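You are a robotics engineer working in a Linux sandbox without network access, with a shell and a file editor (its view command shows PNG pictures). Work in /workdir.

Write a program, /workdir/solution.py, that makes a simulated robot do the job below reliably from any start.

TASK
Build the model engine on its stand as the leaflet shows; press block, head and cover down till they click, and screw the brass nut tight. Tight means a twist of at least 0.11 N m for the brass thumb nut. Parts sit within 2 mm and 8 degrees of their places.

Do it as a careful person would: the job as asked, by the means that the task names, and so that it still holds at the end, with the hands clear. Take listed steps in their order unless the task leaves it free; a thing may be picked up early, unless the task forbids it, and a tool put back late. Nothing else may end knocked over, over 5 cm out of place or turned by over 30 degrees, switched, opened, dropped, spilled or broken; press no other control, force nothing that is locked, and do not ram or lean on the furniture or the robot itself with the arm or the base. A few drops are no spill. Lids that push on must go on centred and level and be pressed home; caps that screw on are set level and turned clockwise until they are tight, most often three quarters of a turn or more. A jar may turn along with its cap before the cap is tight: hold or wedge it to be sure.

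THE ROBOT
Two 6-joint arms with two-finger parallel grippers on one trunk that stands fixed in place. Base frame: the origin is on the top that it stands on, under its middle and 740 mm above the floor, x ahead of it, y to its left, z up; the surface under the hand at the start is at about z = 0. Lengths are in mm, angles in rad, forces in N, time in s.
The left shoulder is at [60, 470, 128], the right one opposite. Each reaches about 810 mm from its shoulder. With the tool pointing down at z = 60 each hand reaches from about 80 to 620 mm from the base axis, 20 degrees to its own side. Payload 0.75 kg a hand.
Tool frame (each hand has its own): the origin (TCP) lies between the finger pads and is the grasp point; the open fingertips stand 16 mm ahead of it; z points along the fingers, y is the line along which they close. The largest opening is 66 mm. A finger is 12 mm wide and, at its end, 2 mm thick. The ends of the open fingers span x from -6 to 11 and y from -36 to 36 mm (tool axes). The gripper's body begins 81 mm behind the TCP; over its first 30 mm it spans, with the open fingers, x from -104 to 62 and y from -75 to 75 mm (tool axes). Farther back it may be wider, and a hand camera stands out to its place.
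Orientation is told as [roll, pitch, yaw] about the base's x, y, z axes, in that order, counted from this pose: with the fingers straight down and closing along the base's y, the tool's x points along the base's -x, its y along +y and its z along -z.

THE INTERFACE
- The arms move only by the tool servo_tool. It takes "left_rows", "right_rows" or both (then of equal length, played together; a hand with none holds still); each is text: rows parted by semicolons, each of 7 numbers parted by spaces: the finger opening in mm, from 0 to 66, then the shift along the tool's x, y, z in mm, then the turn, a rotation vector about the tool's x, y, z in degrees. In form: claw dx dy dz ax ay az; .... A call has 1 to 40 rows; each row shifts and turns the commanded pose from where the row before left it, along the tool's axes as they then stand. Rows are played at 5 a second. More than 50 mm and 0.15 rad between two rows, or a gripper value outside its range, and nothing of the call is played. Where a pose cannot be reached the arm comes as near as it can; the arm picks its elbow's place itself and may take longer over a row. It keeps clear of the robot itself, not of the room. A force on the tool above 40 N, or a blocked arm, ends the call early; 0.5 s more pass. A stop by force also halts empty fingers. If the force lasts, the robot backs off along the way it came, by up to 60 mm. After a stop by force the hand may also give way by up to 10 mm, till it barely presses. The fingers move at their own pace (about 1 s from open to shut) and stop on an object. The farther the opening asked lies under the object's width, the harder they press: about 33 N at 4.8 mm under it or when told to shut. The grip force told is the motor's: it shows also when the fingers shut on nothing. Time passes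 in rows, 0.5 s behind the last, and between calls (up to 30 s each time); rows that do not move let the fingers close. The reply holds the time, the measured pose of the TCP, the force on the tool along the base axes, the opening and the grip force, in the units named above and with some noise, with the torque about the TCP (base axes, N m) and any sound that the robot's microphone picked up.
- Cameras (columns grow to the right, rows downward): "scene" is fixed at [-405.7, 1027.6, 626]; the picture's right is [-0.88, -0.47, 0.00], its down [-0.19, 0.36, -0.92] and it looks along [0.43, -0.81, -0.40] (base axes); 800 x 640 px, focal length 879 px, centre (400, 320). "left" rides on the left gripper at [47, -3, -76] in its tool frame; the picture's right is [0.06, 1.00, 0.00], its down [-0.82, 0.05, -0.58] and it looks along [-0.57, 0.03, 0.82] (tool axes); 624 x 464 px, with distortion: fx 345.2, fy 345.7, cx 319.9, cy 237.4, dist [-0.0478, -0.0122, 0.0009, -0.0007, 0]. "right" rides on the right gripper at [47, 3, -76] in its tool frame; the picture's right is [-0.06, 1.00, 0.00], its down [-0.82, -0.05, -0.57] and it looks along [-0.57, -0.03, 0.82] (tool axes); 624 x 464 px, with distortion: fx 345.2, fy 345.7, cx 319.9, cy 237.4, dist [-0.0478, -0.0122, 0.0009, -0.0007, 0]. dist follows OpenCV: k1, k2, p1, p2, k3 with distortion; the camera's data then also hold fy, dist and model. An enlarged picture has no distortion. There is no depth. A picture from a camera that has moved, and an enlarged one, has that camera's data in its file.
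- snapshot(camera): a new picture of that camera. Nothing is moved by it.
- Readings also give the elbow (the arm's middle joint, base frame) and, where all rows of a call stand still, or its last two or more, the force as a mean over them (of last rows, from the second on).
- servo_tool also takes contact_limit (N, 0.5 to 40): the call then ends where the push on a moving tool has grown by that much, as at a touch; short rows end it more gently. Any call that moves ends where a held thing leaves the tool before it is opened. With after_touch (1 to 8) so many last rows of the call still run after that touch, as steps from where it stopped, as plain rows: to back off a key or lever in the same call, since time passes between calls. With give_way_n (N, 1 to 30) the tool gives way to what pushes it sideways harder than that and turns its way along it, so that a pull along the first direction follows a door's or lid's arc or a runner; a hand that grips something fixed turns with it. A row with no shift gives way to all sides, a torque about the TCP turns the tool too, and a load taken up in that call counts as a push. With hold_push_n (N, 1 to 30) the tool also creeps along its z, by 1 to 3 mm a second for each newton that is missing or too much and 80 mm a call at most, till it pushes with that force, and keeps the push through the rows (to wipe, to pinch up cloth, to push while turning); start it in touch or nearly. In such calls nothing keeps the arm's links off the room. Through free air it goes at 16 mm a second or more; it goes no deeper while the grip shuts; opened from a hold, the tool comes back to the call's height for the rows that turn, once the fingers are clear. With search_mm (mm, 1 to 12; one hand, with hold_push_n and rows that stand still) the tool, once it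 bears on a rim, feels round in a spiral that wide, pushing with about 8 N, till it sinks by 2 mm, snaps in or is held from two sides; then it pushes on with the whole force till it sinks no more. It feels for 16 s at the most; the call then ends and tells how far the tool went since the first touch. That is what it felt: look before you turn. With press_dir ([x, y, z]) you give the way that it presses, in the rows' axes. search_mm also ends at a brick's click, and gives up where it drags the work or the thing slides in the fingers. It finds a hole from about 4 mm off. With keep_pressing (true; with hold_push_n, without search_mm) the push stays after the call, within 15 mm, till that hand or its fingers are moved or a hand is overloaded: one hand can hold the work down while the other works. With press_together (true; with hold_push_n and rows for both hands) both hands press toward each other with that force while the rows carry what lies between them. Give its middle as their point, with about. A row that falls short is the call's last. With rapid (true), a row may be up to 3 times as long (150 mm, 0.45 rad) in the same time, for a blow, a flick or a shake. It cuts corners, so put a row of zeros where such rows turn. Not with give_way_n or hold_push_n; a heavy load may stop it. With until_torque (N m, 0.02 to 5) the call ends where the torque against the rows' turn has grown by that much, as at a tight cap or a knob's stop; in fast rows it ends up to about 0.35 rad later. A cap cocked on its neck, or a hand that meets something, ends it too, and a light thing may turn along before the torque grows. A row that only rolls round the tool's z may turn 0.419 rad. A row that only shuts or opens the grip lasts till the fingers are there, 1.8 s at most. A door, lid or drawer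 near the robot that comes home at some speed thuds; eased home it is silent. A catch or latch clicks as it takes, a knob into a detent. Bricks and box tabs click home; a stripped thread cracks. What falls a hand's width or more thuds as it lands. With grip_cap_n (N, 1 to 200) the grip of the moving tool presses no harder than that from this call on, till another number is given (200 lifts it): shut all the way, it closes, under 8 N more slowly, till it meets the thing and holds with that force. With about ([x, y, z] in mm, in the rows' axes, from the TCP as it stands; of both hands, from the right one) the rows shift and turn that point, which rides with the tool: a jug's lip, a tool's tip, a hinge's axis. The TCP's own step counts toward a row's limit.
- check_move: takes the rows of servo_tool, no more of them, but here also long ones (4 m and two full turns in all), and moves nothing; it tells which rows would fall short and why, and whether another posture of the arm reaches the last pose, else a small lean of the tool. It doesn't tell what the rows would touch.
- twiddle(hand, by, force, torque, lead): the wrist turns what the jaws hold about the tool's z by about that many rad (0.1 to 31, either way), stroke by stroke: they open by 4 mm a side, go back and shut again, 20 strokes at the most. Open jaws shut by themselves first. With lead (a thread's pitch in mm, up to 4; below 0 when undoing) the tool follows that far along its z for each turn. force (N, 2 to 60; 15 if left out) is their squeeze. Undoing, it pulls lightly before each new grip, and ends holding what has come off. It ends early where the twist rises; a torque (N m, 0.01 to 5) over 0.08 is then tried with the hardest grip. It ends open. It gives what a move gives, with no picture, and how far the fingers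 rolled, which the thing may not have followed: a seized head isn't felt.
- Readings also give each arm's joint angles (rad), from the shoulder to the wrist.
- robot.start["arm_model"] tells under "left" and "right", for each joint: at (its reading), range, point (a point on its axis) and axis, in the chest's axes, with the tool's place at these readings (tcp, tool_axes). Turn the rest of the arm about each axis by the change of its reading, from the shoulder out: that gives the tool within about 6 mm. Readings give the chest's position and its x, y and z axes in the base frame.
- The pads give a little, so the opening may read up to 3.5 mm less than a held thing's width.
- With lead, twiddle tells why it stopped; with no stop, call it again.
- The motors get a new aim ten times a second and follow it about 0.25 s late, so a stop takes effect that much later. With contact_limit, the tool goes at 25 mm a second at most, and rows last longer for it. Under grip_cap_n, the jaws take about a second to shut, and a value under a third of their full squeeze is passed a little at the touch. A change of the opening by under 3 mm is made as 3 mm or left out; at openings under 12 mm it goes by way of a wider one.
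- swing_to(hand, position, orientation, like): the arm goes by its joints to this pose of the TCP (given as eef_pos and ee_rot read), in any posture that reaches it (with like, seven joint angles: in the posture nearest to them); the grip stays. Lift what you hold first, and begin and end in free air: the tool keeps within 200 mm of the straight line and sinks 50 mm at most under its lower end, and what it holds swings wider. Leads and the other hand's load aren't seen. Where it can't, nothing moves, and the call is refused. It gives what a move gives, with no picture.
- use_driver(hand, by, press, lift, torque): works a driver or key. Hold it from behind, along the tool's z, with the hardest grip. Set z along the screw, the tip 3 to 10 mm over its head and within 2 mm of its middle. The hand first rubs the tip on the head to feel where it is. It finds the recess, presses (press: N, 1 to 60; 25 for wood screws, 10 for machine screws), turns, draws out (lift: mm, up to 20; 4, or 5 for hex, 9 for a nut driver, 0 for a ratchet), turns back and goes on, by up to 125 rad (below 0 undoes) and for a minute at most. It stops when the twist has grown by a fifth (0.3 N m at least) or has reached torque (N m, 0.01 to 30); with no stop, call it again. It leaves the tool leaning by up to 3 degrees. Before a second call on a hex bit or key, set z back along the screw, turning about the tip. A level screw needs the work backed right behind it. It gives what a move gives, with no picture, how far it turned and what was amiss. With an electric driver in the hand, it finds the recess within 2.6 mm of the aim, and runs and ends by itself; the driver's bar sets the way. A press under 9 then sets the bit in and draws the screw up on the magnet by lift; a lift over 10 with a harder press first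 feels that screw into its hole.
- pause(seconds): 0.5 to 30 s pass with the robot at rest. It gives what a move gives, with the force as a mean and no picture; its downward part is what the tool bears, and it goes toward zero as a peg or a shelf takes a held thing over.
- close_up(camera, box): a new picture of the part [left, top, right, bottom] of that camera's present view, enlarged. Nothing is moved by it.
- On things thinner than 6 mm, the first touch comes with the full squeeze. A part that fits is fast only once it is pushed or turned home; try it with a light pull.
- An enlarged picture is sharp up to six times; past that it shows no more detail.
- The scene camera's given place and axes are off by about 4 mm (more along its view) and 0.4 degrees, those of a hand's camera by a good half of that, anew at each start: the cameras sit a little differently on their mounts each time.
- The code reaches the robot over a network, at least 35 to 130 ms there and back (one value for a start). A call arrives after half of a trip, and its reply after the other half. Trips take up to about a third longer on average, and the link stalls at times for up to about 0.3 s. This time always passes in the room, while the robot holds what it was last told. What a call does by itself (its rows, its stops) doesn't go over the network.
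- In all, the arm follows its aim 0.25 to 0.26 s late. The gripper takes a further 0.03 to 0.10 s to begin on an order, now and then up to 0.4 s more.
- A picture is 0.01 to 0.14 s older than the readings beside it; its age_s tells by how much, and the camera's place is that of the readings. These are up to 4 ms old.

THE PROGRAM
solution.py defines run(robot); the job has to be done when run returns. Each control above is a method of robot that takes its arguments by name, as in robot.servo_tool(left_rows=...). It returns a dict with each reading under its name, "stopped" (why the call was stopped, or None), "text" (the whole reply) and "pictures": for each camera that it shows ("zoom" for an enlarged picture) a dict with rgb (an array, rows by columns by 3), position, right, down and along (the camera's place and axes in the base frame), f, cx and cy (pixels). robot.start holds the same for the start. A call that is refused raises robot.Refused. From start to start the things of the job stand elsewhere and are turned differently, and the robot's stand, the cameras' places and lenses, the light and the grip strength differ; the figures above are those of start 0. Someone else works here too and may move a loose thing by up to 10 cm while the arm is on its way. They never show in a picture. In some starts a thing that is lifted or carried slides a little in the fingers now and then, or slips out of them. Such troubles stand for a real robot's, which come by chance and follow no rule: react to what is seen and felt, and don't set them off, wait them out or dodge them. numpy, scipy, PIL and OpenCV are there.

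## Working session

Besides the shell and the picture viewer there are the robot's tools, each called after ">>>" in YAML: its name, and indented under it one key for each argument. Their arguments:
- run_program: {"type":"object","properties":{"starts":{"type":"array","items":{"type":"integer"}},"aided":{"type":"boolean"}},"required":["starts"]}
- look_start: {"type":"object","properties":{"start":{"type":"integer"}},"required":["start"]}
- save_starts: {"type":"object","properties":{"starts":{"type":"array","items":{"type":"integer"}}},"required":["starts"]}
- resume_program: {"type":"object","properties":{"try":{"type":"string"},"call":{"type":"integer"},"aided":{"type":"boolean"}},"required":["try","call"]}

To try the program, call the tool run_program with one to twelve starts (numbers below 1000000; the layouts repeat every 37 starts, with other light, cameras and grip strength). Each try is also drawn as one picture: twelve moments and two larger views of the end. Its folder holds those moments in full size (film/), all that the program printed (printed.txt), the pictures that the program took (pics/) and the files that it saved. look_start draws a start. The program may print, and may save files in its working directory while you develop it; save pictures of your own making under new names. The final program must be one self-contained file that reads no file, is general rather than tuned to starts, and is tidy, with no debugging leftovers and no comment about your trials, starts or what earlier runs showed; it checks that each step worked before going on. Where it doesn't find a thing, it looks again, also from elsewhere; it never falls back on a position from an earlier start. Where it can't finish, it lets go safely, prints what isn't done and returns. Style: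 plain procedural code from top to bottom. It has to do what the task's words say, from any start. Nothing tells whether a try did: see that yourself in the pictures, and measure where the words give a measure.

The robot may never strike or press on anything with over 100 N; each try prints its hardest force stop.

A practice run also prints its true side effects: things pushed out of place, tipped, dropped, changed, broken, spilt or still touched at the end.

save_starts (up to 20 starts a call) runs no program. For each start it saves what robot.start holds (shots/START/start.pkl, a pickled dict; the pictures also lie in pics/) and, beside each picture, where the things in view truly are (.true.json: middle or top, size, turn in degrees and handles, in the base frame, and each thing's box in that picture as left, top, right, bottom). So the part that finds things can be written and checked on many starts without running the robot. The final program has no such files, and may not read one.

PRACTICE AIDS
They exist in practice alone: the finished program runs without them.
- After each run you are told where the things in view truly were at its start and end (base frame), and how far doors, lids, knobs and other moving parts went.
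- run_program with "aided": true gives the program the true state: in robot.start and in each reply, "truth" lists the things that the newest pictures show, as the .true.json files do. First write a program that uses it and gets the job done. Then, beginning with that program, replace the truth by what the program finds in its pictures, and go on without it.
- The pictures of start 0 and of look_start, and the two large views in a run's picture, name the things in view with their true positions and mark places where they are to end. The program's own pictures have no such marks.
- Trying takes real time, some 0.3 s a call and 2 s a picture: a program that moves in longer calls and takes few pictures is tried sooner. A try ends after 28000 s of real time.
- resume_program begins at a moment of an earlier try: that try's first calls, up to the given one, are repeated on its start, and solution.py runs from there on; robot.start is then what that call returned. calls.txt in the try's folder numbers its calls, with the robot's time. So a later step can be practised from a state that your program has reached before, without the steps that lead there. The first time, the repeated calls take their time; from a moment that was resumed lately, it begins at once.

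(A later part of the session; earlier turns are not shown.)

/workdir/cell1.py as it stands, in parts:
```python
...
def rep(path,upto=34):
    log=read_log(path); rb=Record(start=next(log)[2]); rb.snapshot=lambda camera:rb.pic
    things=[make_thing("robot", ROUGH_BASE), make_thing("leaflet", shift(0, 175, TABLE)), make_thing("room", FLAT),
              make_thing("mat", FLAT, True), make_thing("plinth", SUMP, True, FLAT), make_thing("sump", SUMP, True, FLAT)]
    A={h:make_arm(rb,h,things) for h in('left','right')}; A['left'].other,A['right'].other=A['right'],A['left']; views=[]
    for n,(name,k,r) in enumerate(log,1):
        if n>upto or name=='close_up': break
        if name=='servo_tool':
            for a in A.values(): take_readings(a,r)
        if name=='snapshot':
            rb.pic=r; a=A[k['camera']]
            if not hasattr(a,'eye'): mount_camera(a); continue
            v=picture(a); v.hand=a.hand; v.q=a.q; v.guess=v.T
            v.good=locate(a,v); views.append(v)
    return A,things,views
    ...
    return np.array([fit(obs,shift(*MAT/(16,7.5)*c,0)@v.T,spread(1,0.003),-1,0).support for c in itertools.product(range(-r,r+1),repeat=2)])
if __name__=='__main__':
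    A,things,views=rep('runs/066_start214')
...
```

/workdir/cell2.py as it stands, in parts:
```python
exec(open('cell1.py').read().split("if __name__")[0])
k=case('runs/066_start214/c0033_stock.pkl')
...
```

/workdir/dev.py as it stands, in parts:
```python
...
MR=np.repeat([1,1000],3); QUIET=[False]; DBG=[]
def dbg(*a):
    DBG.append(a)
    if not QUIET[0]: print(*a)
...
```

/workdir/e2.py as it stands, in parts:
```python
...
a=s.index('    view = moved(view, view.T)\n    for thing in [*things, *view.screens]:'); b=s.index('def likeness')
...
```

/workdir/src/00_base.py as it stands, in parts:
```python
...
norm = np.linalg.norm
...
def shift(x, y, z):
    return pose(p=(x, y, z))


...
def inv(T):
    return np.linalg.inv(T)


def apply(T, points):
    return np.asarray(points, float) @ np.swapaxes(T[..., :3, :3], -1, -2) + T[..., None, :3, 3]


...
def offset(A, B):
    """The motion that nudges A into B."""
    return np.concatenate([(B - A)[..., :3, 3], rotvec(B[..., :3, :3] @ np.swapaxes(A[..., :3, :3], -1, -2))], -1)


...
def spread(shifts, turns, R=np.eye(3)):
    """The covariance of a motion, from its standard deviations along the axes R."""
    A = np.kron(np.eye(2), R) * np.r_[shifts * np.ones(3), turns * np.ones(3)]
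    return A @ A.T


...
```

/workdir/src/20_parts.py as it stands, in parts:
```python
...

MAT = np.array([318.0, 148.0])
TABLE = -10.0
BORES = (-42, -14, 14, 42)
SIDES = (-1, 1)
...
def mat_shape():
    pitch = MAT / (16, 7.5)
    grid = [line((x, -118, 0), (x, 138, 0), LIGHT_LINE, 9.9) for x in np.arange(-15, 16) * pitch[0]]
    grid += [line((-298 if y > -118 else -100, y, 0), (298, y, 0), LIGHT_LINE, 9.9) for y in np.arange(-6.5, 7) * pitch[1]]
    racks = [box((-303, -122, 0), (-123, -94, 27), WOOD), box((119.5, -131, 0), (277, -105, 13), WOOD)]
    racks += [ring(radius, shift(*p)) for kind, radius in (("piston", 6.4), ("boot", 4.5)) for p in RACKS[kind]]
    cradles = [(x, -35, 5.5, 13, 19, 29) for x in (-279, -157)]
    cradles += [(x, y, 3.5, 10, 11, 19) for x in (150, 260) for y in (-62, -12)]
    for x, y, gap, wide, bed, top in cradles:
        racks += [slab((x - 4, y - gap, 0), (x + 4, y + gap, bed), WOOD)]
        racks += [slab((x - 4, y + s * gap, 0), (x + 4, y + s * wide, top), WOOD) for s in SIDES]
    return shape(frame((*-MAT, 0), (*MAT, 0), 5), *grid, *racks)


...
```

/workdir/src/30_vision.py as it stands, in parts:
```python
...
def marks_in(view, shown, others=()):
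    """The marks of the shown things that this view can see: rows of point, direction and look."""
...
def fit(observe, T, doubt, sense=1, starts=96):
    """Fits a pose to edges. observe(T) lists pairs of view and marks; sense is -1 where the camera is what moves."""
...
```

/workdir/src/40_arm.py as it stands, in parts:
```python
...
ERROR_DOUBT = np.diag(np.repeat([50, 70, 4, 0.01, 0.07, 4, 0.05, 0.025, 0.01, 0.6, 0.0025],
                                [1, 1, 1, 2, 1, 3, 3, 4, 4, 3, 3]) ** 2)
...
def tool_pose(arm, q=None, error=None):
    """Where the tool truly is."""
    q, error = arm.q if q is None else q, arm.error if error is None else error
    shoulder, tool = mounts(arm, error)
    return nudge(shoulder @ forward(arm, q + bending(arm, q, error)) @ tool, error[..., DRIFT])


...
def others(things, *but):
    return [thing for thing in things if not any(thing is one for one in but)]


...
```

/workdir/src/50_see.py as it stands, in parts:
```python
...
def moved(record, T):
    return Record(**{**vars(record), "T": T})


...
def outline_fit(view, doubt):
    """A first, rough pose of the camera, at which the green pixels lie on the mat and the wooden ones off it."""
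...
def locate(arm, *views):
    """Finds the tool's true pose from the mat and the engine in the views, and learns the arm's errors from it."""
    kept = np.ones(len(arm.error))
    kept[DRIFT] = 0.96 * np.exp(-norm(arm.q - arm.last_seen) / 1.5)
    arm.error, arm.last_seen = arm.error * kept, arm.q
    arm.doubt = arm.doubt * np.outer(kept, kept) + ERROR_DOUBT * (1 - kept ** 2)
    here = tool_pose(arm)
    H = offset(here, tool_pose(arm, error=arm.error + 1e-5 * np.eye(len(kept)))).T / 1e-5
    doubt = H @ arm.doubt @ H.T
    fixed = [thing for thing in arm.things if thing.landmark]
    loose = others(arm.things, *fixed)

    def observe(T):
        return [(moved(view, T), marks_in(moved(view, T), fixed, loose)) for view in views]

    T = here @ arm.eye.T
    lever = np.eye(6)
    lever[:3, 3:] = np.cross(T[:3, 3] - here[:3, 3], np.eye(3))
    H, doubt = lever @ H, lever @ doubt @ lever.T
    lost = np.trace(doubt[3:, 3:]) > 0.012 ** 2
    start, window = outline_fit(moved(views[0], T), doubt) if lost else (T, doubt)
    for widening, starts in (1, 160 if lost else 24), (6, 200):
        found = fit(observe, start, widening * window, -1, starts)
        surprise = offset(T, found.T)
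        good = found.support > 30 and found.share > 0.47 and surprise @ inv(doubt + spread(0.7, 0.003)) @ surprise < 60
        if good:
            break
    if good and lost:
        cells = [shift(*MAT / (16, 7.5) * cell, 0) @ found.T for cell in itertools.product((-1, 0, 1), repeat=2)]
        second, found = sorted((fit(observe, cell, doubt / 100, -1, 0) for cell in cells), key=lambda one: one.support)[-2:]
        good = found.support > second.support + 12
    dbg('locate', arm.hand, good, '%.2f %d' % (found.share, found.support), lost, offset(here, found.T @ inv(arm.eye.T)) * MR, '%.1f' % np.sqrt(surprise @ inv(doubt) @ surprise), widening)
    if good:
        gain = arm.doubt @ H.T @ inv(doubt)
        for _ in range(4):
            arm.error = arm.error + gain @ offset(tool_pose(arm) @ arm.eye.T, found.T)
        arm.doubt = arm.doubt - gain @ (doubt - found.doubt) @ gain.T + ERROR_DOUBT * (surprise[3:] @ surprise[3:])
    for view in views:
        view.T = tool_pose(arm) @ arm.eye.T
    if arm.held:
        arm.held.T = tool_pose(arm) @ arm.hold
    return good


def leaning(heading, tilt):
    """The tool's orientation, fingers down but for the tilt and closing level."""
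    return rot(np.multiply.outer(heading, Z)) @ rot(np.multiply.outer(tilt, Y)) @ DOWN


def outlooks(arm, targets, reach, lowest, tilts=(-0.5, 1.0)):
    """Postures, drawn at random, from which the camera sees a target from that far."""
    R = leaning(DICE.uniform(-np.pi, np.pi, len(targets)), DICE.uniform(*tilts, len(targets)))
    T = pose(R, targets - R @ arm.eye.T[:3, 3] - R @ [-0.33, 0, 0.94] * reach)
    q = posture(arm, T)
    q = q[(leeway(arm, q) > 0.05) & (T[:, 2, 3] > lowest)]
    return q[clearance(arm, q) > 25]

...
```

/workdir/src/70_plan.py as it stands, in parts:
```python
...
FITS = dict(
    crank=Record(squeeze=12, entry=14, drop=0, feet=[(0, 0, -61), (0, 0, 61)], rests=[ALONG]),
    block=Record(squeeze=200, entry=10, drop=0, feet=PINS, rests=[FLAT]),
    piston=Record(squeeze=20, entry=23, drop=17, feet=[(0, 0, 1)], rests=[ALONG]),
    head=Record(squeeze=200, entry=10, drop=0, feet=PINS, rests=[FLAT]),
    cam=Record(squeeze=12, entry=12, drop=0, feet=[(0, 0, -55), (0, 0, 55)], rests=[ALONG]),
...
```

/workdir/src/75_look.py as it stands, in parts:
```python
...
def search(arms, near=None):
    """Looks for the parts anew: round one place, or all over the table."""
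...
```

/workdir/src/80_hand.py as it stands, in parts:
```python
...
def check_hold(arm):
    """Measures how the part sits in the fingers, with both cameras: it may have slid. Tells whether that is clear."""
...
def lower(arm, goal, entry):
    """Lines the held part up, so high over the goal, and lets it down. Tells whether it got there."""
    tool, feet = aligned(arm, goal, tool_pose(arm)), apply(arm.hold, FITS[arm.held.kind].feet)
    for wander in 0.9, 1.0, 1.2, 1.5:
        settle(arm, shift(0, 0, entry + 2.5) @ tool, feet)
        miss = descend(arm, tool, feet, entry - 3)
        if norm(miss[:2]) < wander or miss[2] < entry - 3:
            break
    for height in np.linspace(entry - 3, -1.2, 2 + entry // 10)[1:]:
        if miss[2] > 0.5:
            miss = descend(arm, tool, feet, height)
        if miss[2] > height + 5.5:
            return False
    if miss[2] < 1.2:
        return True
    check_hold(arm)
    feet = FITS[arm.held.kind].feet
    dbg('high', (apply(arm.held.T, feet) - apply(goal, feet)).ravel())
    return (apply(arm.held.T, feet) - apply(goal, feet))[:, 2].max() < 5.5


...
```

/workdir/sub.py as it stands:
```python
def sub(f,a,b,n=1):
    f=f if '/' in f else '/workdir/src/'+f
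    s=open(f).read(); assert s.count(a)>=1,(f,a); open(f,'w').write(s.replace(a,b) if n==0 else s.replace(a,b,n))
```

```bash
cd /workdir && python final.py >/dev/null; for s in 214 66 78 29 31 19 8 4; do echo == $s; grep locate runs/067_start$s/dbg.txt | sed -n 1,7p | cut -c1-120 | grep -v "left True"; done; cat > cell3.py <<'EOF'
exec(open('cell1.py').read().split("if __name__")[0])
QUIET[0]=True
run=sys.argv[1]
for seed in range(int(sys.argv[2])):
    DICE=np.random.default_rng(seed); DBG.clear()
    A,things,views=rep('runs/'+run,int(sys.argv[3]))
    L=[a for a in DBG if a[0]=='locate']
    print(seed,' | '.join('%s %s %s %s'%(a[1][0],'ok' if a[2] else 'NO',a[3],'L' if a[4] else '') for a in L), views[-1].T[:3,3])
EOF
python cell3.py 067_start214 12 17
```

```text
== 214
[9 12] locate right True 0.78 779 True [   4.75   70.37    2.88  -56.46  -48.94 -101.26] 2.1 1
[11 15] locate right True 0.71 1139 True [ 11.42 -11.11  -0.13  -9.86   1.81  -3.62] 1.7 1
[13 17] locate right True 0.81 778 False [-2.45  4.77  0.45 -0.15  3.89 -1.97] 1.5 1
[16 22] locate right True 0.73 1025 False [-0.3   1.88 -0.83 -3.66 -0.19  2.41] 1.2 1
[18 24] locate right True 0.76 1088 False [-0.48 -0.57  0.65 -1.34 -0.34 -0.13] 0.9 1
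== 66
[9 12] locate right True 0.69 942 True [   5.09   70.02    1.    -17.91  -29.55 -123.98] 1.7 1
[11 15] locate right True 0.64 1268 True [ 20.69  -1.98  -0.33 -28.51  22.35   0.79] 2.1 1
[13 17] locate right True 0.69 1119 True [-4.65  0.65 -0.81 13.37  1.54 -0.25] 1.2 1
[15 20] locate right True 0.65 1070 False [-0.38  0.99  0.22 -2.98  2.98 -0.3 ] 0.6 1
[17 22] locate right True 0.70 1136 False [ 0.88  1.35  0.11 -1.85  1.48  1.16] 1.3 1
== 78
[9 12] locate right True 0.77 781 True [  1.57  68.83   0.26 -13.3   -6.89 -66.14] 1.2 1
[12 17] locate right True 0.74 1161 True [  3.14 -12.51   0.45  -8.44  12.88   4.31] 1.4 1
[14 19] locate right True 0.73 1035 False [-0.47  1.58 -0.3  -4.19 -1.93  0.52] 1.9 1
[16 21] locate right True 0.71 935 False [ 0.12  0.97  0.95 -2.3  -0.13  0.17] 0.9 1
[18 25] locate right True 0.84 660 False [-0.51  0.57  0.23  5.53  2.92  1.69] 1.3 1
== 29
[9 12] locate right True 0.71 781 True [   4.76   71.24    3.1   -91.39  -19.12 -103.44] 2.3 1
[12 18] locate right True 0.68 1047 True [ 13.03 -11.52  -0.31   4.76  16.79   3.05] 1.7 1
[14 20] locate right True 0.67 827 False [-3.02 -0.46 -0.34 -3.27 -1.26 -3.44] 1.1 1
[16 22] locate right True 0.65 964 False [-0.66 -0.96  0.07  1.29 -1.53  0.95] 1.3 1
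[18 25] locate right True 0.68 837 False [-0.65  0.19 -0.08 -1.52 -0.29 -1.85] 0.9 1
== 31
[9 12] locate right True 0.71 1001 True [ -1.28 -31.49   2.98  -0.14  28.72 -80.25] 1.3 1
[11 16] locate right True 0.70 1125 True [ -0.08  -6.53   2.62 -40.18  35.31   6.95] 2.1 1
[13 18] locate right True 0.75 759 False [-0.06 -0.12 -0.22  2.87  0.52  1.69] 0.8 1
[15 24] locate right True 0.69 1339 True [ 2.65  0.28 -1.57 -4.12  8.73  6.42] 1.2 1
[18 28] locate right True 0.62 831 False [ 0.98 -1.67 -2.17 -1.22  0.56 -0.16] 1.0 1
== 19
[9 12] locate right True 0.74 1268 True [  9.19 -28.61   2.52 -74.26   6.28 -25.86] 1.5 1
[12 17] locate right True 0.74 1082 True [ 3.1  -1.04 -0.16 -0.62  2.82 -1.71] 0.8 1
[14 19] locate right True 0.80 825 False [-0.69 -0.17 -0.5  -1.55 -1.24  1.11] 0.7 1
[16 21] locate right True 0.77 1041 True [  2.5    2.35  -2.39  -2.35 -16.5   -9.85] 1.7 1
[18 24] locate right True 0.74 638 False [-1.48  0.31 -1.5  -4.17 -1.27 -1.24] 1.3 1
== 8
[9 13] locate right True 0.75 1247 True [  4.22 -30.08  -2.24  25.54 -18.45   9.79] 0.7 1
[11 15] locate right True 0.73 793 True [ 0.66 -1.94 -1.67 -9.61 -5.27  3.46] 0.8 1
[13 18] locate right True 0.76 879 False [-0.42 -0.07 -0.22  1.41 -4.4   0.16] 1.0 1
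[16 22] locate right True 0.72 768 False [ 1.32  0.1  -0.27 -0.68  3.62 -0.96] 1.5 1
[18 25] locate right True 0.73 660 False [-0.63  0.69  2.18 -6.8   0.96  1.6 ] 2.0 1
== 4
[10 16] locate right True 0.78 1059 True [  0.08  66.92  -0.26  19.42   7.29 -66.18] 1.2 1
[12 18] locate right True 0.66 1226 True [ 10.01  -6.13  -1.49 -16.09   3.89  -0.03] 1.6 1
[14 20] locate right True 0.65 1212 False [-0.07  0.11  0.01 -0.81  0.47 -1.21] 0.6 1
[16 22] locate right True 0.81 893 False [-1.37  0.36 -0.39  0.72 -0.53  1.22] 0.8 1
[18 24] locate right True 0.68 1284 False [ 0.38  0.55  0.34 -2.29  2.31  1.67] 1.2 1
0 l ok 0.69 1356 L | l ok 0.67 1296 L | r ok 0.78 779 L | r ok 0.71 1139 L | r ok 0.81 778  | r ok 0.73 1025  [-83.87 -55.98 334.71]
1 l ok 0.69 1356 L | l ok 0.67 1297 L | r ok 0.78 779 L | r ok 0.71 1139 L | r ok 0.81 778  | r ok 0.73 1025  [-83.87 -55.98 334.71]
2 l ok 0.69 1356 L | l ok 0.67 1296 L | r ok 0.78 779 L | r ok 0.71 1139 L | r ok 0.81 778  | r ok 0.73 1025  [-83.87 -55.98 334.71]
3 l ok 0.69 1356 L | l ok 0.67 1296 L | r ok 0.78 779 L | r ok 0.71 1139 L | r ok 0.81 778  | r ok 0.73 1025  [-83.87 -55.98 334.71]
4 l ok 0.69 1355 L | l ok 0.67 1296 L | r ok 0.78 779 L | r ok 0.71 1139 L | r ok 0.81 778  | r ok 0.73 1025  [-83.87 -55.98 334.71]
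5 l ok 0.69 1356 L | l ok 0.67 1296 L | r ok 0.78 779 L | r ok 0.71 1139 L | r ok 0.81 778  | r ok 0.73 1025  [-83.87 -55.98 334.71]
6 l ok 0.69 1356 L | l ok 0.67 1297 L | r ok 0.78 779 L | r ok 0.71 1139 L | r ok 0.81 778  | r ok 0.73 1025  [-83.87 -55.98 334.71]
7 l ok 0.69 1356 L | l ok 0.67 1296 L | r ok 0.78 779 L | r ok 0.71 1139 L | r ok 0.81 778  | r ok 0.73 1025  [-83.87 -55.98 334.71]
8 l ok 0.69 1355 L | l ok 0.67 1296 L | r ok 0.78 779 L | r ok 0.71 1139 L | r ok 0.81 779  | r ok 0.73 1025  [-83.87 -55.98 334.71]
9 l ok 0.69 1356 L | l ok 0.67 1296 L | r ok 0.78 779 L | r ok 0.71 1139 L | r ok 0.81 778  | r ok 0.73 1025  [-83.87 -55.98 334.71]
10 l ok 0.69 1356 L | l ok 0.67 1296 L | r ok 0.78 779 L | r ok 0.71 1138 L | r ok 0.81 778  | r ok 0.73 1025  [-83.87 -55.98 334.71]
11 l ok 0.69 1356 L | l ok 0.67 1296 L | r ok 0.78 779 L | r ok 0.71 1139 L | r ok 0.81 778  | r ok 0.73 1025  [-83.87 -55.98 334.71]
```

```bash
cd /workdir && grep -n "locate(" src/*.py | cut -c1-110; python - <<'EOF'
import glob,re
for f in sorted(glob.glob('runs/0[4-6]*/dbg.txt')):
    step=None; out=[]
    for l in open(f):
        m=re.search(r'=== STEP (\w+)',l)
        if m: step=m[1]
        if ' high ' in l: print(f[5:-8],step,l.strip()[:90])
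        if step=='nut':
            m=re.search(r'down (-?[\d.]+) \[.*?\] (\S+) .*feet \[(.*)\]',l)
            if m: out.append('%s:[%s]'%(m[1],' '.join('%.1f'%float(x) for x in m[3].split())))
            if 'SETBACK' in l: out.append(l.split('SETBACK')[1].strip())
            m=re.search(r'inspect \[(.*)\] tilt (\S+)',l)
            if m and abs(float(m[1].split()[2]))<40: out.append('insp z%.1f t%s'%(float(m[1].split()[2]),m[2]))
    if out: print('   NUT',f[5:-8],' '.join(out)[:170])
EOF
```

```text
src/50_see.py:110:def locate(arm, *views):
src/50_see.py:187:        if locate(arm, view):
src/75_look.py:150:    located = locate(arm, wide)
src/80_hand.py:252:    locate(arm, picture(arm))
src/80_hand.py:288:    locate(arm, picture(arm))
   NUT 042_start10 insp z4.6 t0.009
043_start16 piston [248 363] high [-0.03 -0.33  1.72]
043_start23 block [133 205] high [ 0.36 -0.37  0.51  0.36 -0.04  1.1 ]
043_start5 block [126 198] high [ 0.48  0.53  1.41  0.48 -0.14  1.26]
043_start6 piston [267 402] high [0.43 0.53 4.23]
043_start6 cam [484 701] high [-0.43 -0.22  1.62 -0.43 -0.6   2.05]
043_start6 cover [586 834] high [-0.14  0.16 -0.23 -0.17  0.38  2.49]
   NUT 043_start6 insp z5.5 t0.006
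043_start7 block [143 215] high [0.08 0.58 1.7  0.08 0.39 1.43]
046_start1 block [136 200] high [-0.02 -0.01  1.46 -0.02 -0.34  1.38]
   NUT 046_start1 insp z4.6 t0.011
046_start12 block [129 192] high [0.46 0.24 1.66 0.46 0.18 1.81]
046_start12 head [459 633] high [0.3  0.52 1.27 0.29 0.39 2.66]
046_start12 cover [610 853] high [ 0.44 -0.97  0.32  0.38 -1.18  4.19]
   NUT 046_start12 insp z5.8 t0.022
046_start13 head [362 560] high [-0.13 -0.57  0.8  -0.14 -0.38  1.95]
046_start13 cam [434 667] high [-0.95 -0.36  1.3  -0.96  0.01  1.92]
046_start13 cover [536 812] high [ 0.34 -1.07  0.88  0.25 -0.63  5.59]
046_start13 cover [553 828] high [-0.14 -0.69  1.93 -0.15 -0.32  0.64]
   NUT 046_start13 insp z4.6 t0.013
046_start15 crank [77 133] high [-1.16 -0.47  0.22 -1.23 -1.39  4.25]
046_start15 block [130 191] high [ 0.7  -0.06  1.7   0.7  -0.01  2.7 ]
046_start15 piston [376 524] high [0.82 0.31 4.3 ]
046_start15 head [563 762] high [0.26 0.4  1.19 0.26 0.21 1.14]
046_start15 cover [715 979] high [ 0.25 -0.97  2.52  0.25 -0.74  2.62]
   NUT 046_start15 insp z4.7 t0.016
046_start17 block [122 204] high [1.71 2.8  0.35 1.7  2.95 1.49]
046_start17 piston [230 358] high [-0.96  0.58  4.1 ]
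046_start17 cover [626 918] high [-0.06 -0.47  0.98 -0.06 -0.64  1.09]
   NUT 046_start17 insp z4.7 t0.004
046_start2 block [162 252] high [ 0.26 -0.58  1.79  0.26 -0.45  2.28]
046_start2 cover [779 1121] high [ 0.09 -1.47  2.77  0.08 -0.9   1.49]
046_start2 nut [1072 1522] high [-0.71  0.48  2.17]
   NUT 046_start2 insp z4.7 t0.006
046_start3 block [175 271] high [0.49 0.17 1.33 0.48 0.29 1.32]
046_start3 cover [626 933] high [-0.2  -0.14  1.45 -0.2  -0.06  1.56]
046_start3 boot [721 1068] high [0.15 0.33 1.62]
046_start3 cleaner [922 1341] high [-0.48  0.2   3.05]
   NUT 046_start3 insp z5.0 t0.006
046_start8 block [137 204] high [-0.65 -0.74  1.37 -0.65 -0.93  1.6 ]
046_start8 piston [200 288] high [0.13 0.35 2.6 ]
046_start8 head [447 623] high [0.4  0.28 2.03 0.4  0.08 2.34]
046_start8 cleaner [855 1207] high [-0.47  0.66  2.62]
   NUT 046_start8 insp z4.5 t0.003
046_start9 block [184 272] high [-0.6   0.16  1.86 -0.6  -0.1   2.99]
046_start9 piston [247 358] high [ 0.62 -0.72  3.91]
046_start9 head [442 615] high [0.48 0.14 0.32 0.48 0.15 1.13]
046_start9 boot [811 1120] high [-0.42  0.47  1.27]
046_start9 nut [1163 1579] high [0.17 0.21 0.9 ]
   NUT 046_start9 insp z4.3 t0.005
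053_start0 block [169 262] high [ 0.43 -0.33  1.95  0.43 -0.17  2.13]
053_start0 piston [295 436] high [0.18 0.19 2.06]
053_start0 nut [1011 1463] high [-0.4  -0.42  2.38]
   NUT 053_start0 insp z5.0 t0.008
053_start11 crank [69 121] high [0.87 1.26 3.18 0.86 1.02 4.4 ]
053_start11 head [642 942] high [ 0.25 -0.15  1.58  0.25 -0.08  1.54]
   NUT 053_start11 insp z4.7 t0.007
053_start14 block [120 189] high [2.7  1.52 2.29 3.14 2.22 2.2 ]
053_start14 cover [624 884] high [ 0.1  -0.57  0.14  0.08 -0.47  2.38]
053_start14 boot [778 1114] high [-0.51  0.3   1.14]
053_start14 boot [835 1185] high [ 0.05 -0.3   2.72]
   NUT 053_start14 insp z4.7 t0.037
053_start16 block [144 222] high [ 0.05 -0.1   1.32  0.05 -0.15  1.95]
053_start16 piston [394 566] high [0.9  0.8  4.38]
053_start16 head [442 620] high [-0.01  0.15  1.07 -0.02  0.21  2.6 ]
053_start16 cam [524 746] high [-0.21 -0.16  1.5  -0.21 -0.04  1.15]
053_start16 cover [619 879] high [ 0.47 -0.61  1.07  0.47 -0.28  1.65]
   NUT 053_start16 insp z4.4 t0.020
053_start18 block [137 207] high [ 0.44  0.35  1.13  0.43 -0.26  1.03]
053_start18 head [478 677] high [0.21 0.44 2.27 0.21 0.52 1.88]
053_start18 cover [653 948] high [-0.13 -0.62  1.93 -0.14 -0.44  0.59]
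053_start18 boot [766 1110] high [-0.32  0.1   2.19]
053_start19 block [126 194] high [0.49 0.87 0.97 0.49 1.04 1.61]
053_start19 piston [237 350] high [1.35 1.47 5.3 ]
053_start19 cam [505 713] high [-1.53  0.08  7.65 -1.66 -0.18  2.18]
053_start19 cam [520 726] high [-0.73  0.85  6.14 -0.89  0.27  0.15]
053_start19 cover [635 878] high [-0.19 -0.19  1.42 -0.2   0.18 -0.15]
   NUT 053_start19 insp z4.8 t0.003
053_start20 block [142 198] high [ 0.56 -0.78  1.17  0.56 -0.94  1.4 ]
053_start20 piston [441 583] high [0.53 0.59 4.31]
053_start20 piston [489 646] high [0.27 0.39 4.11]
053_start20 head [537 701] high [-0.09 -0.2   1.25 -0.11 -0.43  3.15]
053_start20 cam [650 878] high [ 0.43 -0.05  2.61  0.43 -0.54  1.69]
053_start20 cover [698 942] high [-0.27 -0.17  2.46 -0.28 -0.31  1.69]
053_start20 cleaner [973 1325] high [ 0.5  -0.16  1.67]
   NUT 053_start20 insp z4.7 t0.005
053_start5 cover [561 821] high [ 0.05 -0.62  0.63 -0.08 -0.57  6.14]
053_start5 cover [578 835] high [-1.28  0.32  3.15 -1.32  0.31  0.  ]
053_start5 boot [793 1153] high [ 0.63 -0.96  0.51]
053_start7 block [124 188] high [0.46 0.38 2.27 0.46 0.36 1.39]
053_start7 piston [372 530] high [ 0.34 -0.07  4.24]
053_start7 head [439 614] high [0.5  0.24 0.15 0.49 0.31 1.95]
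053_start7 cover [615 868] high [-0.3   0.33  1.05 -0.32  0.05  3.08]
   NUT 053_start7 insp z4.7 t0.010
055_start21 piston [294 470] high [0.54 0.42 3.07]
055_start21 head [432 668] high [-0.21  0.28  1.06 -0.23  0.49  2.88]
055_start21 cover [602 934] high [ 0.06 -0.32  0.06  0.06 -0.1   1.16]
   NUT 055_start21 1:[-0.0 -0.4 0.9] -2.0:[-0.2 -0.2 -1.3] insp z4.5 t0.014
055_start22 cover [666 1035] high [-0.53  0.03  1.93 -0.53  0.09  1.08]
055_start22 boot [837 1320] high [-0.28 -0.07  1.36]
   NUT 055_start22 1:[-0.4 0.3 2.9] -2.0:[0.5 -0.0 -2.7] insp z4.4 t0.010
055_start23 cover [602 937] high [ 0.1  -0.5   0.64 -0.01 -0.9   5.87]
055_start23 cover [624 958] high [-0.32 -0.38  3.11 -0.33 -0.75  1.69]
   NUT 055_start23 1:[-0.8 -0.0 0.6] -2.0:[0.1 -0.4 -2.3] insp z4.7 t0.009
   NUT 055_start24 1:[0.0 0.8 0.6] -2.0:[-0.3 -0.1 -2.0] insp z5.1 t0.003
055_start25 piston [494 760] high [0.41 0.35 4.13]
055_start25 head [552 831] high [0.32 0.31 1.38 0.32 0.43 1.6 ]
055_start25 cover [719 1082] high [-0.37  0.04  1.8  -0.38  0.37  3.34]
055_start25 boot [794 1200] high [-0.66 -0.29  1.2 ]
   NUT 055_start25 1:[0.6 0.5 -0.1] -2.0:[-0.6 0.3 -2.5] insp z4.5 t0.011
055_start26 block [132 202] high [ 0.06  0.14  1.41  0.06 -0.6   1.51]
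055_start26 head [387 562] high [0.66 0.75 1.39 0.66 0.39 1.68]
055_start26 cam [502 746] high [-0.87 -0.24  6.74 -1.02  0.18  1.07]
055_start26 cover [562 826] high [ 0.03 -0.4   1.05  0.03 -0.44  1.11]
   NUT 055_start26 1:[0.4 -0.7 0.6] -2.0:[0.1 -0.2 -4.9] insp z4.1 t0.016
055_start27 block [296 420] high [-0.23 -0.28  1.4  -0.24 -0.34  3.28]
055_start27 head [609 867] high [-0.44 -0.29  1.33 -0.44 -0.05  2.33]
055_start27 cover [787 1124] high [-0.35  0.23  0.86 -0.47  0.13  6.25]
055_start27 cover [808 1143] high [-0.42  0.16  2.68 -0.44  0.1   1.  ]
055_start27 cleaner [1101 1578] high [-0.42  0.1   1.53]
   NUT 055_start27 1:[-0.1 -0.4 -1.2] -2.0:[0.2 -0.2 -5.3] insp z4.5 t0.009
055_start28 block [175 285] high [ 0.28 -0.4   1.77  0.28 -0.53  1.88]
   NUT 055_start28 1:[0.3 -0.3 2.0] -2.0:[-0.0 -0.2 -1.8] insp z4.3 t0.016
055_start29 block [125 205] high [ 0.19 -0.1   1.19  0.18  0.17  2.47]
   NUT 055_start30 1:[0.3 0.1 -0.8] -2.0:[-0.1 -0.3 -1.6] insp z4.1 t0.007
056_start18 head [420 614] high [0.35 0.38 1.48 0.35 0.57 1.57]
056_start18 cover [586 864] high [ 0.24 -0.92  2.48  0.24 -0.74  2.42]
   NUT 056_start18 1:[0.1 -0.0 1.3] -1.2:[-0.1 0.1 -0.1] insp z4.8 t0.007
056_start2 block [198 311] high [0.44 0.61 1.16 0.44 0.28 1.45]
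056_start2 piston [489 777] high [0.59 0.52 3.78]
056_start2 head [681 1037] high [0.22 0.32 0.86 0.22 0.05 1.29]
056_start2 cover [856 1300] high [ 0.61 -0.99  1.31  0.6  -0.74  2.91]
056_start2 boot [1481 2335] high [ 0.19 -0.38  0.67]
   NUT 056_start2 1:[0.0 -0.7 2.6] -1.2:[-0.0 -0.4 -0.5] insp z4.1 t0.010
056_start31 cam [533 829] high [-0.37  0.48  0.07 -0.37  0.12  0.51]
056_start31 cover [585 902] high [-0.06 -0.79  2.44 -0.06 -0.75  1.63]
   NUT 056_start31 1:[-0.5 0.1 3.4] -1.2:[0.3 -0.1 -3.1] insp z4.8 t0.008
056_start32 cover [584 839] high [-0.1  -0.93  3.25 -0.11 -1.13  1.8 ]
   NUT 056_start32 1:[-0.5 -0.3 0.8] -1.2:[0.1 -0.3 -5.2] insp z4.5 t0.010
056_start33 cam [535 801] high [-0.92  0.83  3.11 -0.93  0.45  1.88]
056_start33 cover [645 956] high [ 0.03 -0.7   2.04  0.03 -0.71  1.41]
056_start33 boot [785 1173] high [ 0.21 -0.22  1.09]
   NUT 056_start33 1:[-0.7 0.7 3.9] 1:[0.5 -0.4 -0.9] insp z4.5 t0.013
056_start34 crank [81 136] high [ 0.12 -0.73  0.21  0.11 -0.59  1.84]
056_start34 block [140 211] high [1.33 1.26 1.64 1.44 1.4  1.63]
056_start34 block [204 293] high [0.12 0.17 1.31 0.12 0.51 1.56]
056_start34 piston [329 472] high [-1.07  1.23  3.2 ]
056_start34 piston [384 547] high [-0.41 -0.02  1.93]
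056_start34 head [531 760] high [ 0.26 -0.76  2.15  0.27 -0.93  2.2 ]
056_start34 cover [724 1030] high [ 0.39 -0.6   0.87  0.38 -0.48  0.98]
056_start34 boot [789 1126] high [-0.2  -0.11  2.9 ]
   NUT 056_start34 1:[-0.2 -0.4 2.8] -1.2:[0.0 -0.4 0.3] insp z5.7 t0.007
056_start35 block [124 201] high [0.41 0.35 1.32 0.41 0.19 2.1 ]
056_start35 head [442 645] high [0.53 0.23 0.44 0.53 0.46 1.22]
056_start35 cover [645 932] high [ 0.49 -1.1   2.02  0.48 -0.79  2.29]
056_start35 boot [725 1057] high [-0.53 -0.17  1.09]
056_start35 cleaner [935 1370] high [-0.58  0.26  2.33]
   NUT 056_start35 something is under the right hand something is under the right hand something is under the right hand the fingers cannot get at the nut something is under the right hand 
056_start36 block [149 225] high [0.76 0.45 1.47 0.75 0.27 2.29]
056_start36 head [534 791] high [0.16 0.22 0.97 0.14 0.25 3.17]
056_start36 cover [701 1036] high [-0.48 -0.11  2.96 -0.49  0.04  1.45]
   NUT 056_start36 1:[0.1 -0.1 0.5] -1.2:[0.6 -0.3 -2.2] insp z3.5 t0.021
056_start4 piston [257 386] high [0.13 0.3  1.73]
056_start4 head [609 892] high [-0.14  0.21  1.2  -0.15  0.4   2.72]
056_start4 cover [775 1135] high [-0.07 -0.8   3.16 -0.08 -0.78  1.39]
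056_start4 nut [1100 1614] high [-0.2   0.36  1.44]
056_start4 boot [1528 2387] high [-0.08 -0.04  2.93]
   NUT 056_start4 1:[1.2 0.9 3.7] 1:[-0.6 0.1 2.7] -1.2:[-0.5 0.1 2.6] insp z4.0 t0.044
056_start5 block [120 196] high [ 0.14  0.41  1.43  0.14 -0.14  2.69]
056_start5 piston [193 293] high [0.61 0.59 4.19]
056_start5 head [386 555] high [-0.57  0.08  1.45 -0.57  0.29  2.39]
056_start5 cover [562 813] high [ 0.18 -0.8   0.52  0.14 -0.64  3.63]
   NUT 056_start5 1:[-0.0 -0.1 1.9] -1.2:[0.1 -0.2 -0.4] insp z4.9 t0.011
060_start37 piston [246 386] high [0.44 0.54 4.4 ]
060_start37 cleaner [1037 1642] high [-0.53  0.07  0.83]
   NUT 060_start37 1:[0.6 -0.2 0.9] -1.2:[0.3 0.1 -0.6] insp z3.7 t0.018
060_start39 piston [451 769] high [0.31 0.22 1.69]
060_start39 piston [586 980] high [-0.01 -0.63  3.82]
060_start39 cover [820 1371] high [ 0.38 -1.21  1.4   0.37 -0.8   3.01]
060_start39 cleaner [1094 1801] high [-0.35  0.37  2.48]
   NUT 060_start39 1:[-0.7 -0.0 1.3] -1.2:[0.4 -0.5 0.7] insp z5.2 t0.010
060_start61 cover [678 1140] high [-0.76 -0.76  3.25 -0.76 -0.87  3.17]
   NUT 060_start61 1:[0.1 0.3 1.1] -1.2:[0.2 0.8 -2.4] insp z4.5 t0.020
060_start64 cover [630 978] high [ 0.32 -0.16  1.57  0.32 -0.07  1.38]
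   NUT 060_start64 1:[0.2 0.1 1.4] -1.2:[0.3 -0.2 1.0] insp z4.6 t0.001
060_start65 block [194 306] high [0.14 0.16 1.21 0.14 0.51 1.77]
060_start65 piston [260 408] high [0.3  0.01 1.93]
060_start65 piston [314 481] high [0.36 0.01 1.91]
060_start65 piston [485 736] high [ 1.39 -0.2   2.37]
060_start65 head [541 805] high [-0.26  0.    1.28 -0.26  0.44  2.03]
   NUT 060_start65 1:[0.6 -0.1 0.8] -1.2:[-0.3 0.1 -1.2] insp z4.7 t0.012
060_start66 cover [730 1105] high [-0.26 -0.51  2.64 -0.27 -0.68  1.09]
060_start66 boot [1004 1584] high [0.28 0.68 2.01]
   NUT 060_start66 1:[0.0 0.9 0.9] -1.2:[0.2 0.2 -4.0] insp z3.9 t0.015
060_start68 head [372 573] high [ 0.16 -0.21  1.01  0.16 -0.24  1.91]
   NUT 060_start68 1:[-0.5 -0.6 1.1] -1.2:[-0.5 -0.1 -0.4] insp z4.6 t0.007
060_start72 block [122 210] high [-0.51  1.01  0.76 -0.51  0.53  1.36]
060_start72 piston [187 314] high [ 0.43 -0.12  2.  ]
060_start72 cover [644 1040] high [ 0.27 -0.69  0.29  0.2  -0.76  4.46]
   NUT 060_start72 1:[0.3 -0.0 1.9] -1.2:[0.5 0.3 -0.5] insp z4.6 t0.005
060_start73 piston [468 781] high [-0.33 -0.54  1.32]
060_start73 cam [652 1061] high [-0.51 -0.04  1.55 -0.51  0.2   1.6 ]
060_start73 cover [704 1138] high [-0.18 -0.79  1.14 -0.18 -0.68  0.94]
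   NUT 060_start73 1:[0.2 -0.4 1.3] -1.2:[0.1 0.7 -1.0] insp z4.7 t0.008
060_start78 cover [773 1214] high [ 0.25 -0.57  1.24  0.25 -0.44  0.57]
   NUT 060_start78 the nut is not where it was 1:[0.6 -0.0 1.4] -1.2:[0.6 0.3 -0.9] insp z4.7 t0.015
066_start214 block [308 498] high [ 0.8   0.04  1.71  0.8  -0.31  1.62]
066_start214 piston [434 688] high [0.29 0.41 1.79]
066_start214 piston [600 930] high [1.06 0.63 1.31]
```

```bash
cd /workdir && python - <<'EOF'
exec(open('sub.py').read())
sub('80_hand.py','''    if miss[2] < 1.2:
        return True
    check_hold(arm)
    feet = FITS[arm.held.kind].feet
    dbg('high', (apply(arm.held.T, feet) - apply(goal, feet)).ravel())
    return (apply(arm.held.T, feet) - apply(goal, feet))[:, 2].max() < 5.5
''','''    nut = arm.held.kind == "nut"  # It has to be seen to be over the stud, for it would fall off the tip.
    if miss[2] < 1.2 and not nut:
        return True
    check_hold(arm)
    feet = FITS[arm.held.kind].feet
    dbg('high', (apply(arm.held.T, feet) - apply(goal, feet)).ravel())
    return (apply(arm.held.T, feet) - apply(goal, feet))[:, 2].max() < (2 if nut else 5.5)
''')
sub('50_see.py','''def locate(arm, *views):
    """Finds the tool's true pose from the mat and the engine in the views, and learns the arm's errors from it."""
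''','''def fit_camera(view, things, T, doubt, starts):
    """Fits the camera's pose to the landmarks in its view."""
    fixed = [thing for thing in things if thing.landmark]
    return fit(lambda at: [(moved(view, at), marks_in(moved(view, at), fixed, others(things, *fixed)))], T, doubt, -1, starts)


def best_square(view, things, T, doubt):
    """The mat's grid repeats itself: gives the best fit up to a square away, and tells whether it is clearly the best."""
    poses = [shift(*GRID * square, 0) @ T for square in itertools.product((-1, 0, 1), repeat=2)]
    second, best = sorted((fit_camera(view, things, at, doubt, 0) for at in poses), key=lambda one: one.support)[-2:]
    return best, best.support > second.support + 12


def locate(arm, view):
    """Finds the tool's true pose from the mat and the engine in the view, and learns the arm's errors from it."""
''')
sub('50_see.py','''    doubt = H @ arm.doubt @ H.T
    fixed = [thing for thing in arm.things if thing.landmark]
    loose = others(arm.things, *fixed)

    def observe(T):
        return [(moved(view, T), marks_in(moved(view, T), fixed, loose)) for view in views]

    T = here @ arm.eye.T
    lever = np.eye(6)
    lever[:3, 3:] = np.cross(T[:3, 3] - here[:3, 3], np.eye(3))
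    H, doubt = lever @ H, lever @ doubt @ lever.T
    lost = np.trace(doubt[3:, 3:]) > 0.012 ** 2
    start, window = outline_fit(moved(views[0], T), doubt) if lost else (T, doubt)
    for widening, starts in (1, 160 if lost else 24), (6, 200):
        found = fit(observe, start, widening * window, -1, starts)
''','''    T, lever = here @ arm.eye.T, np.eye(6)
    lever[:3, 3:] = np.cross(T[:3, 3] - here[:3, 3], np.eye(3))
    H = lever @ H
    doubt = H @ arm.doubt @ H.T
    lost = np.trace(doubt[3:, 3:]) > 0.012 ** 2 or np.trace(doubt[:3, :3]) > 4 ** 2
    start, window = outline_fit(moved(view, T), doubt) if lost else (T, doubt)
    for widening, starts in (1, 160 if lost else 24), (6, 200):
        found = fit_camera(view, arm.things, start, widening * window, starts)
''')
sub('50_see.py','''        cells = [shift(*MAT / (16, 7.5) * cell, 0) @ found.T for cell in itertools.product((-1, 0, 1), repeat=2)]
        second, found = sorted((fit(observe, cell, doubt / 100, -1, 0) for cell in cells), key=lambda one: one.support)[-2:]
        good = found.support > second.support + 12
''','''        found, good = best_square(view, arm.things, found.T, doubt / 100)
''')
sub('50_see.py',"np.sqrt(surprise @ inv(doubt) @ surprise), widening)","np.sqrt(surprise @ inv(doubt) @ surprise), widening, 'sd %.1f %.1f' % (np.trace(doubt[:3, :3]) ** .5, 1000 * np.trace(doubt[3:, 3:]) ** .5))")
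sub('50_see.py','''    for view in views:
        view.T = tool_pose(arm) @ arm.eye.T
    if arm.held:
        arm.held.T = tool_pose(arm) @ arm.hold
    return good
''','''    view.T = tool_pose(arm) @ arm.eye.T
    if arm.held:
        arm.held.T = tool_pose(arm) @ arm.hold
    return good


def locate_surely(arm, view):
    """The same, but the arm's errors are learnt afresh if a good view of the mat does not bear them out."""
    located = locate(arm, view)
    if view.mat.mean() < 0.06:
        return located
    best, _ = best_square(view, arm.things, view.T, spread(1, 0.003))
    if located and norm(offset(view.T, best.T)) < GRID.min() / 2:
        return True
    dbg('AFRESH', arm.hand, located, offset(view.T, best.T) * MR)
    arm.doubt = ERROR_DOUBT
    return locate(arm, view)
''')
sub('50_see.py','''        if locate(arm, view):
            views.append(view)''','''        if locate_surely(arm, view):
            views.append(view)''')
sub('20_parts.py','''    pitch = MAT / (16, 7.5)
''','')
sub('20_parts.py','* pitch[0]]','* GRID[0]]')
sub('20_parts.py','* pitch[1]]','* GRID[1]]')
sub('20_parts.py','''MAT = np.array([318.0, 148.0])
''','''MAT = np.array([318.0, 148.0])
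GRID = MAT / (16, 7.5)
''')
EOF
sed -n 1,12p src/20_parts.py; python final.py
cat > cell4.py <<'EOF'
exec(open('cell1.py').read().split("if __name__")[0])
QUIET[0]=True
for run in sorted(glob.glob('runs/067*'))+sorted(glob.glob('runs/012*')):
    DBG.clear()
    A,things,views=rep(run,24)
    L=[a for a in DBG if a[0]=='locate']
    print(run[5:],' | '.join('%s%s%s %s'%(a[1][0],'' if a[2] else ' NO',' L' if a[4] else '',a[-1][3:]) for a in L), 'mat %.2f'%min(v.mat.mean() for v in views))
EOF
python cell4.py
```

```text
# ---------------------------------------------------------------------------------------------------------------------
# The kit. The world's frame is the mat's: origin in the middle of its top, x to the robot's right, y away from it.
# Round parts have their axis along their own z.
# ---------------------------------------------------------------------------------------------------------------------

MAT = np.array([318.0, 148.0])
GRID = MAT / (16, 7.5)
TABLE = -10.0
BORES = (-42, -14, 14, 42)
SIDES = (-1, 1)
CORNERS = list(itertools.product(SIDES, SIDES))
RACKS = dict(piston=[(x, -108, 27) for x in (-285, -237, -189, -141)], boot=[(x, -118, 13) for x in (135, 177, 219, 261)])
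unused top: {'run'}
2098 lines; long: []
067_start19 l L 90.2 123.7 | l L 15.8 42.7 | r L 93.9 124.4 | r L 11.1 12.7 | r L 4.2 10.2 | r L 4.1 23.6 | r 3.6 6.2 | r 2.3 6.5 | r 3.9 9.7 | l L 5.2 8.1 mat 0.09
067_start214 l L 90.2 123.7 | l L 10.4 33.5 | r L 91.9 123.8 | r L 14.4 22.3 | r L 4.9 9.4 | r L 4.6 10.4 | r 2.2 5.5 | r 1.7 4.8 | r L 5.6 10.4 | l 3.2 7.2 mat 0.09
067_start29 l L 90.2 123.7 | l L 11.5 40.7 | r L 91.0 123.9 | r L 17.3 30.8 | r L 5.6 10.2 | r 4.0 5.8 | r 2.5 5.9 | r 1.5 5.3 | r L 5.3 15.8 | l L 12.8 20.7 mat 0.10
067_start31 l L 90.2 123.7 | l L 12.6 36.6 | r L 92.3 123.9 | r L 13.2 43.8 | r L 5.4 8.4 | r L 11.1 22.0 | r L 5.4 9.6 | r 2.6 6.6 | r 1.5 4.6 | l L 5.3 7.9 mat 0.09
067_start4 l L 90.2 123.7 | l L 11.6 34.9 | r L 89.4 123.6 | r L 11.7 29.5 | r 2.1 4.4 | r L 4.1 8.4 | r 2.8 6.6 | r 2.5 6.4 | r 1.8 5.6 | l L 13.9 19.4 mat 0.09
067_start66 l L 90.2 123.8 | l L 8.5 21.4 | r L 91.1 123.8 | r L 16.9 27.6 | r L 7.6 32.1 | r L 4.9 11.4 | r 3.3 7.0 | r 2.0 5.2 | r 1.6 4.9 | l 2.7 6.2 mat 0.10
067_start78 l L 90.2 123.7 | l L 8.5 14.6 | r L 90.7 123.8 | r L 12.8 33.5 | r 3.2 5.2 | r 3.8 5.8 | r 3.8 9.0 | r L 5.7 12.1 | r 1.6 4.6 mat 0.08
067_start8 l L 90.2 123.7 | l L 13.5 38.7 | r L 94.5 124.7 | r L 10.9 23.1 | r L 4.1 7.7 | r 3.9 6.8 | r 2.9 8.4 | r 2.4 6.4 | r 2.8 9.7 | l L 5.3 8.7 mat 0.06
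012_start10 l L 89.9 123.7 | l L 16.4 54.9 | r L 91.4 124.2 | r L 12.9 20.3 | l L 6.7 11.0 | l 4.0 6.3 | l 2.1 5.1 | l 1.4 4.6 | l 3.6 8.1 mat 0.08
012_start11 l L 89.9 123.7 | l L 10.5 31.6 | r L 94.2 124.6 | r L 9.2 22.8 | l L 5.1 7.5 | l 2.0 5.0 | l 2.0 4.7 | l 1.3 4.5 | l L 5.0 10.1 mat 0.07
012_start12 l L 89.9 123.7 | l L 13.2 43.0 | r L 94.0 124.5 | r L 9.3 10.9 | l L 6.4 9.5 | l 4.0 7.6 | l 2.0 5.4 | l L 6.9 10.3 | l 2.0 6.6 mat 0.09
012_start14 l L 89.9 123.7 | l L 9.7 34.2 | r L 92.2 124.2 | r L 9.4 16.5 | l 3.2 5.5 | l L 4.7 6.9 | l 3.4 9.3 | l 1.9 5.1 | l L 6.2 9.7 mat 0.06
012_start17 l L 89.9 123.7 | l L 13.1 33.5 | r L 90.1 123.7 | r L 13.1 38.7 | l L 5.4 10.3 | l 2.7 5.7 | l 1.6 4.1 | l 2.7 6.8 | l 1.1 3.7 | r L 4.8 7.6 mat 0.09
012_start28 l L 89.9 123.7 | l L 9.5 31.8 | r L 91.8 123.9 | r L 11.4 30.0 | l 3.0 6.1 | l 2.9 5.5 | l 3.6 7.8 | l 1.5 4.3 | l 2.2 6.2 mat 0.07
012_start30 l L 89.9 123.7 | l L 12.1 50.3 | r L 90.2 123.6 | r L 15.5 53.0 | l L 6.4 10.7 | l L 5.2 9.2 | l 2.8 5.7 | l L 4.1 11.1 | l 1.5 4.5 mat 0.14
012_start34 l L 89.9 123.7 | l L 13.3 36.6 | r L 92.9 124.4 | r NO L 8.5 8.1 | l L 5.6 8.3 | l 3.5 7.8 | l 2.5 5.9 | l 1.5 4.6 | l 1.7 4.3 | r L 7.6 27.3 mat 0.06
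012_start6 l L 89.9 123.7 | l L 9.7 32.0 | r L 91.7 123.8 | r L 14.9 42.9 | l 2.1 3.7 | l 3.4 6.8 | l 3.8 6.5 | l 2.4 6.4 | l 2.4 6.0 mat 0.04
012_start7 l L 89.9 123.7 | l L 12.2 33.7 | r L 95.8 124.7 | r L 9.1 12.6 | l L 6.4 10.7 | l 3.9 5.7 | l 2.0 5.9 | l 1.7 4.7 | l L 7.8 10.8 mat 0.09
012_start8 l L 89.9 123.7 | l L 9.7 25.5 | r L 95.0 124.6 | r L 8.2 26.3 | l L 5.0 8.9 | l 2.7 5.4 | l 3.5 7.8 | l 1.9 5.2 | l 2.7 6.4 mat 0.07
012_start9 l L 89.9 123.7 | l L 8.4 24.1 | r L 92.3 123.9 | r L 10.6 20.3 | l 1.7 3.8 | l 2.3 5.0 | l 2.0 5.1 | l 1.9 5.1 | l 1.7 5.5 mat 0.09
```

```bash
cd /workdir && sed -i 's/np.trace(doubt\[:3, :3\]) > 4 \*\* 2/np.trace(doubt[:3, :3]) > 6 ** 2/' src/50_see.py && cat > cell5.py <<'EOF'
exec(open('cell1.py').read().split("if __name__")[0].replace('v.good=locate(a,v)','HOOK(a,len(views)); v.good=locate_surely(a,v)'))
QUIET[0]=True
R=np.random.default_rng(1)
for run in (sorted(glob.glob('runs/067*'))+sorted(glob.glob('runs/012*')))[int(sys.argv[1])::2]:
    HOOK=lambda a,n:None
    DBG.clear(); A,things,ref=rep(run,35); line='%s n=%d bad=%d afresh=%d |'%(run[5:],len(ref),sum(not v.good for v in ref),sum(a[0]=='AFRESH' for a in DBG))
    for off in (GRID*R.choice([-1,1],2),GRID*[R.choice([-1,1]),0],R.normal(0,9,2)):
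        def HOOK(a,n):
            if n==6: a.error[:2]+=off
        DBG.clear(); A,things,V=rep(run,35)
        line+=' wrong=%d lost=%d afresh=%d |'%(sum(v.good and r.good and norm(v.T[:3,3]-r.T[:3,3])>3 for v,r in zip(V,ref)),sum(r.good and not v.good for v,r in zip(V,ref)),sum(a[0]=='AFRESH' for a in DBG))
    print(line,flush=True)
EOF
(timeout 570 python cell5.py 0 > /tmp/c0.txt 2>&1 &) ; timeout 570 python cell5.py 1; sleep 5; cat /tmp/c0.txt
```

```text
Traceback (most recent call last):
  File "/workdir/cell5.py", line 10, in <module>
    DBG.clear(); A,things,V=rep(run,35)
                            ~~~^^^^^^^^
  File "<string>", line 13, in rep
  File "/workdir/src/50_see.py", line 14, in mount_camera
    marks = np.vstack([line(*(np.array(ends) + Y * 33) * (1, s, 1), step=2)[0][1] for ends in FINGER_EDGES for s in SIDES])
                       ~~~~^^^^^^^^^^^^^^^^^^^^^^^^^^^^^^^^^^^^^^^^^^^^^^^^
TypeError: 'str' object is not callableTraceback (most recent call last):
  File "/workdir/cell5.py", line 10, in <module>
    DBG.clear(); A,things,V=rep(run,35)
                            ~~~^^^^^^^^
  File "<string>", line 13, in rep
  File "/workdir/src/50_see.py", line 14, in mount_camera
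    marks = np.vstack([line(*(np.array(ends) + Y * 33) * (1, s, 1), step=2)[0][1] for ends in FINGER_EDGES for s in SIDES])
                       ~~~~^^^^^^^^^^^^^^^^^^^^^^^^^^^^^^^^^^^^^^^^^^^^^^^^
TypeError: 'str' object is not callable
```

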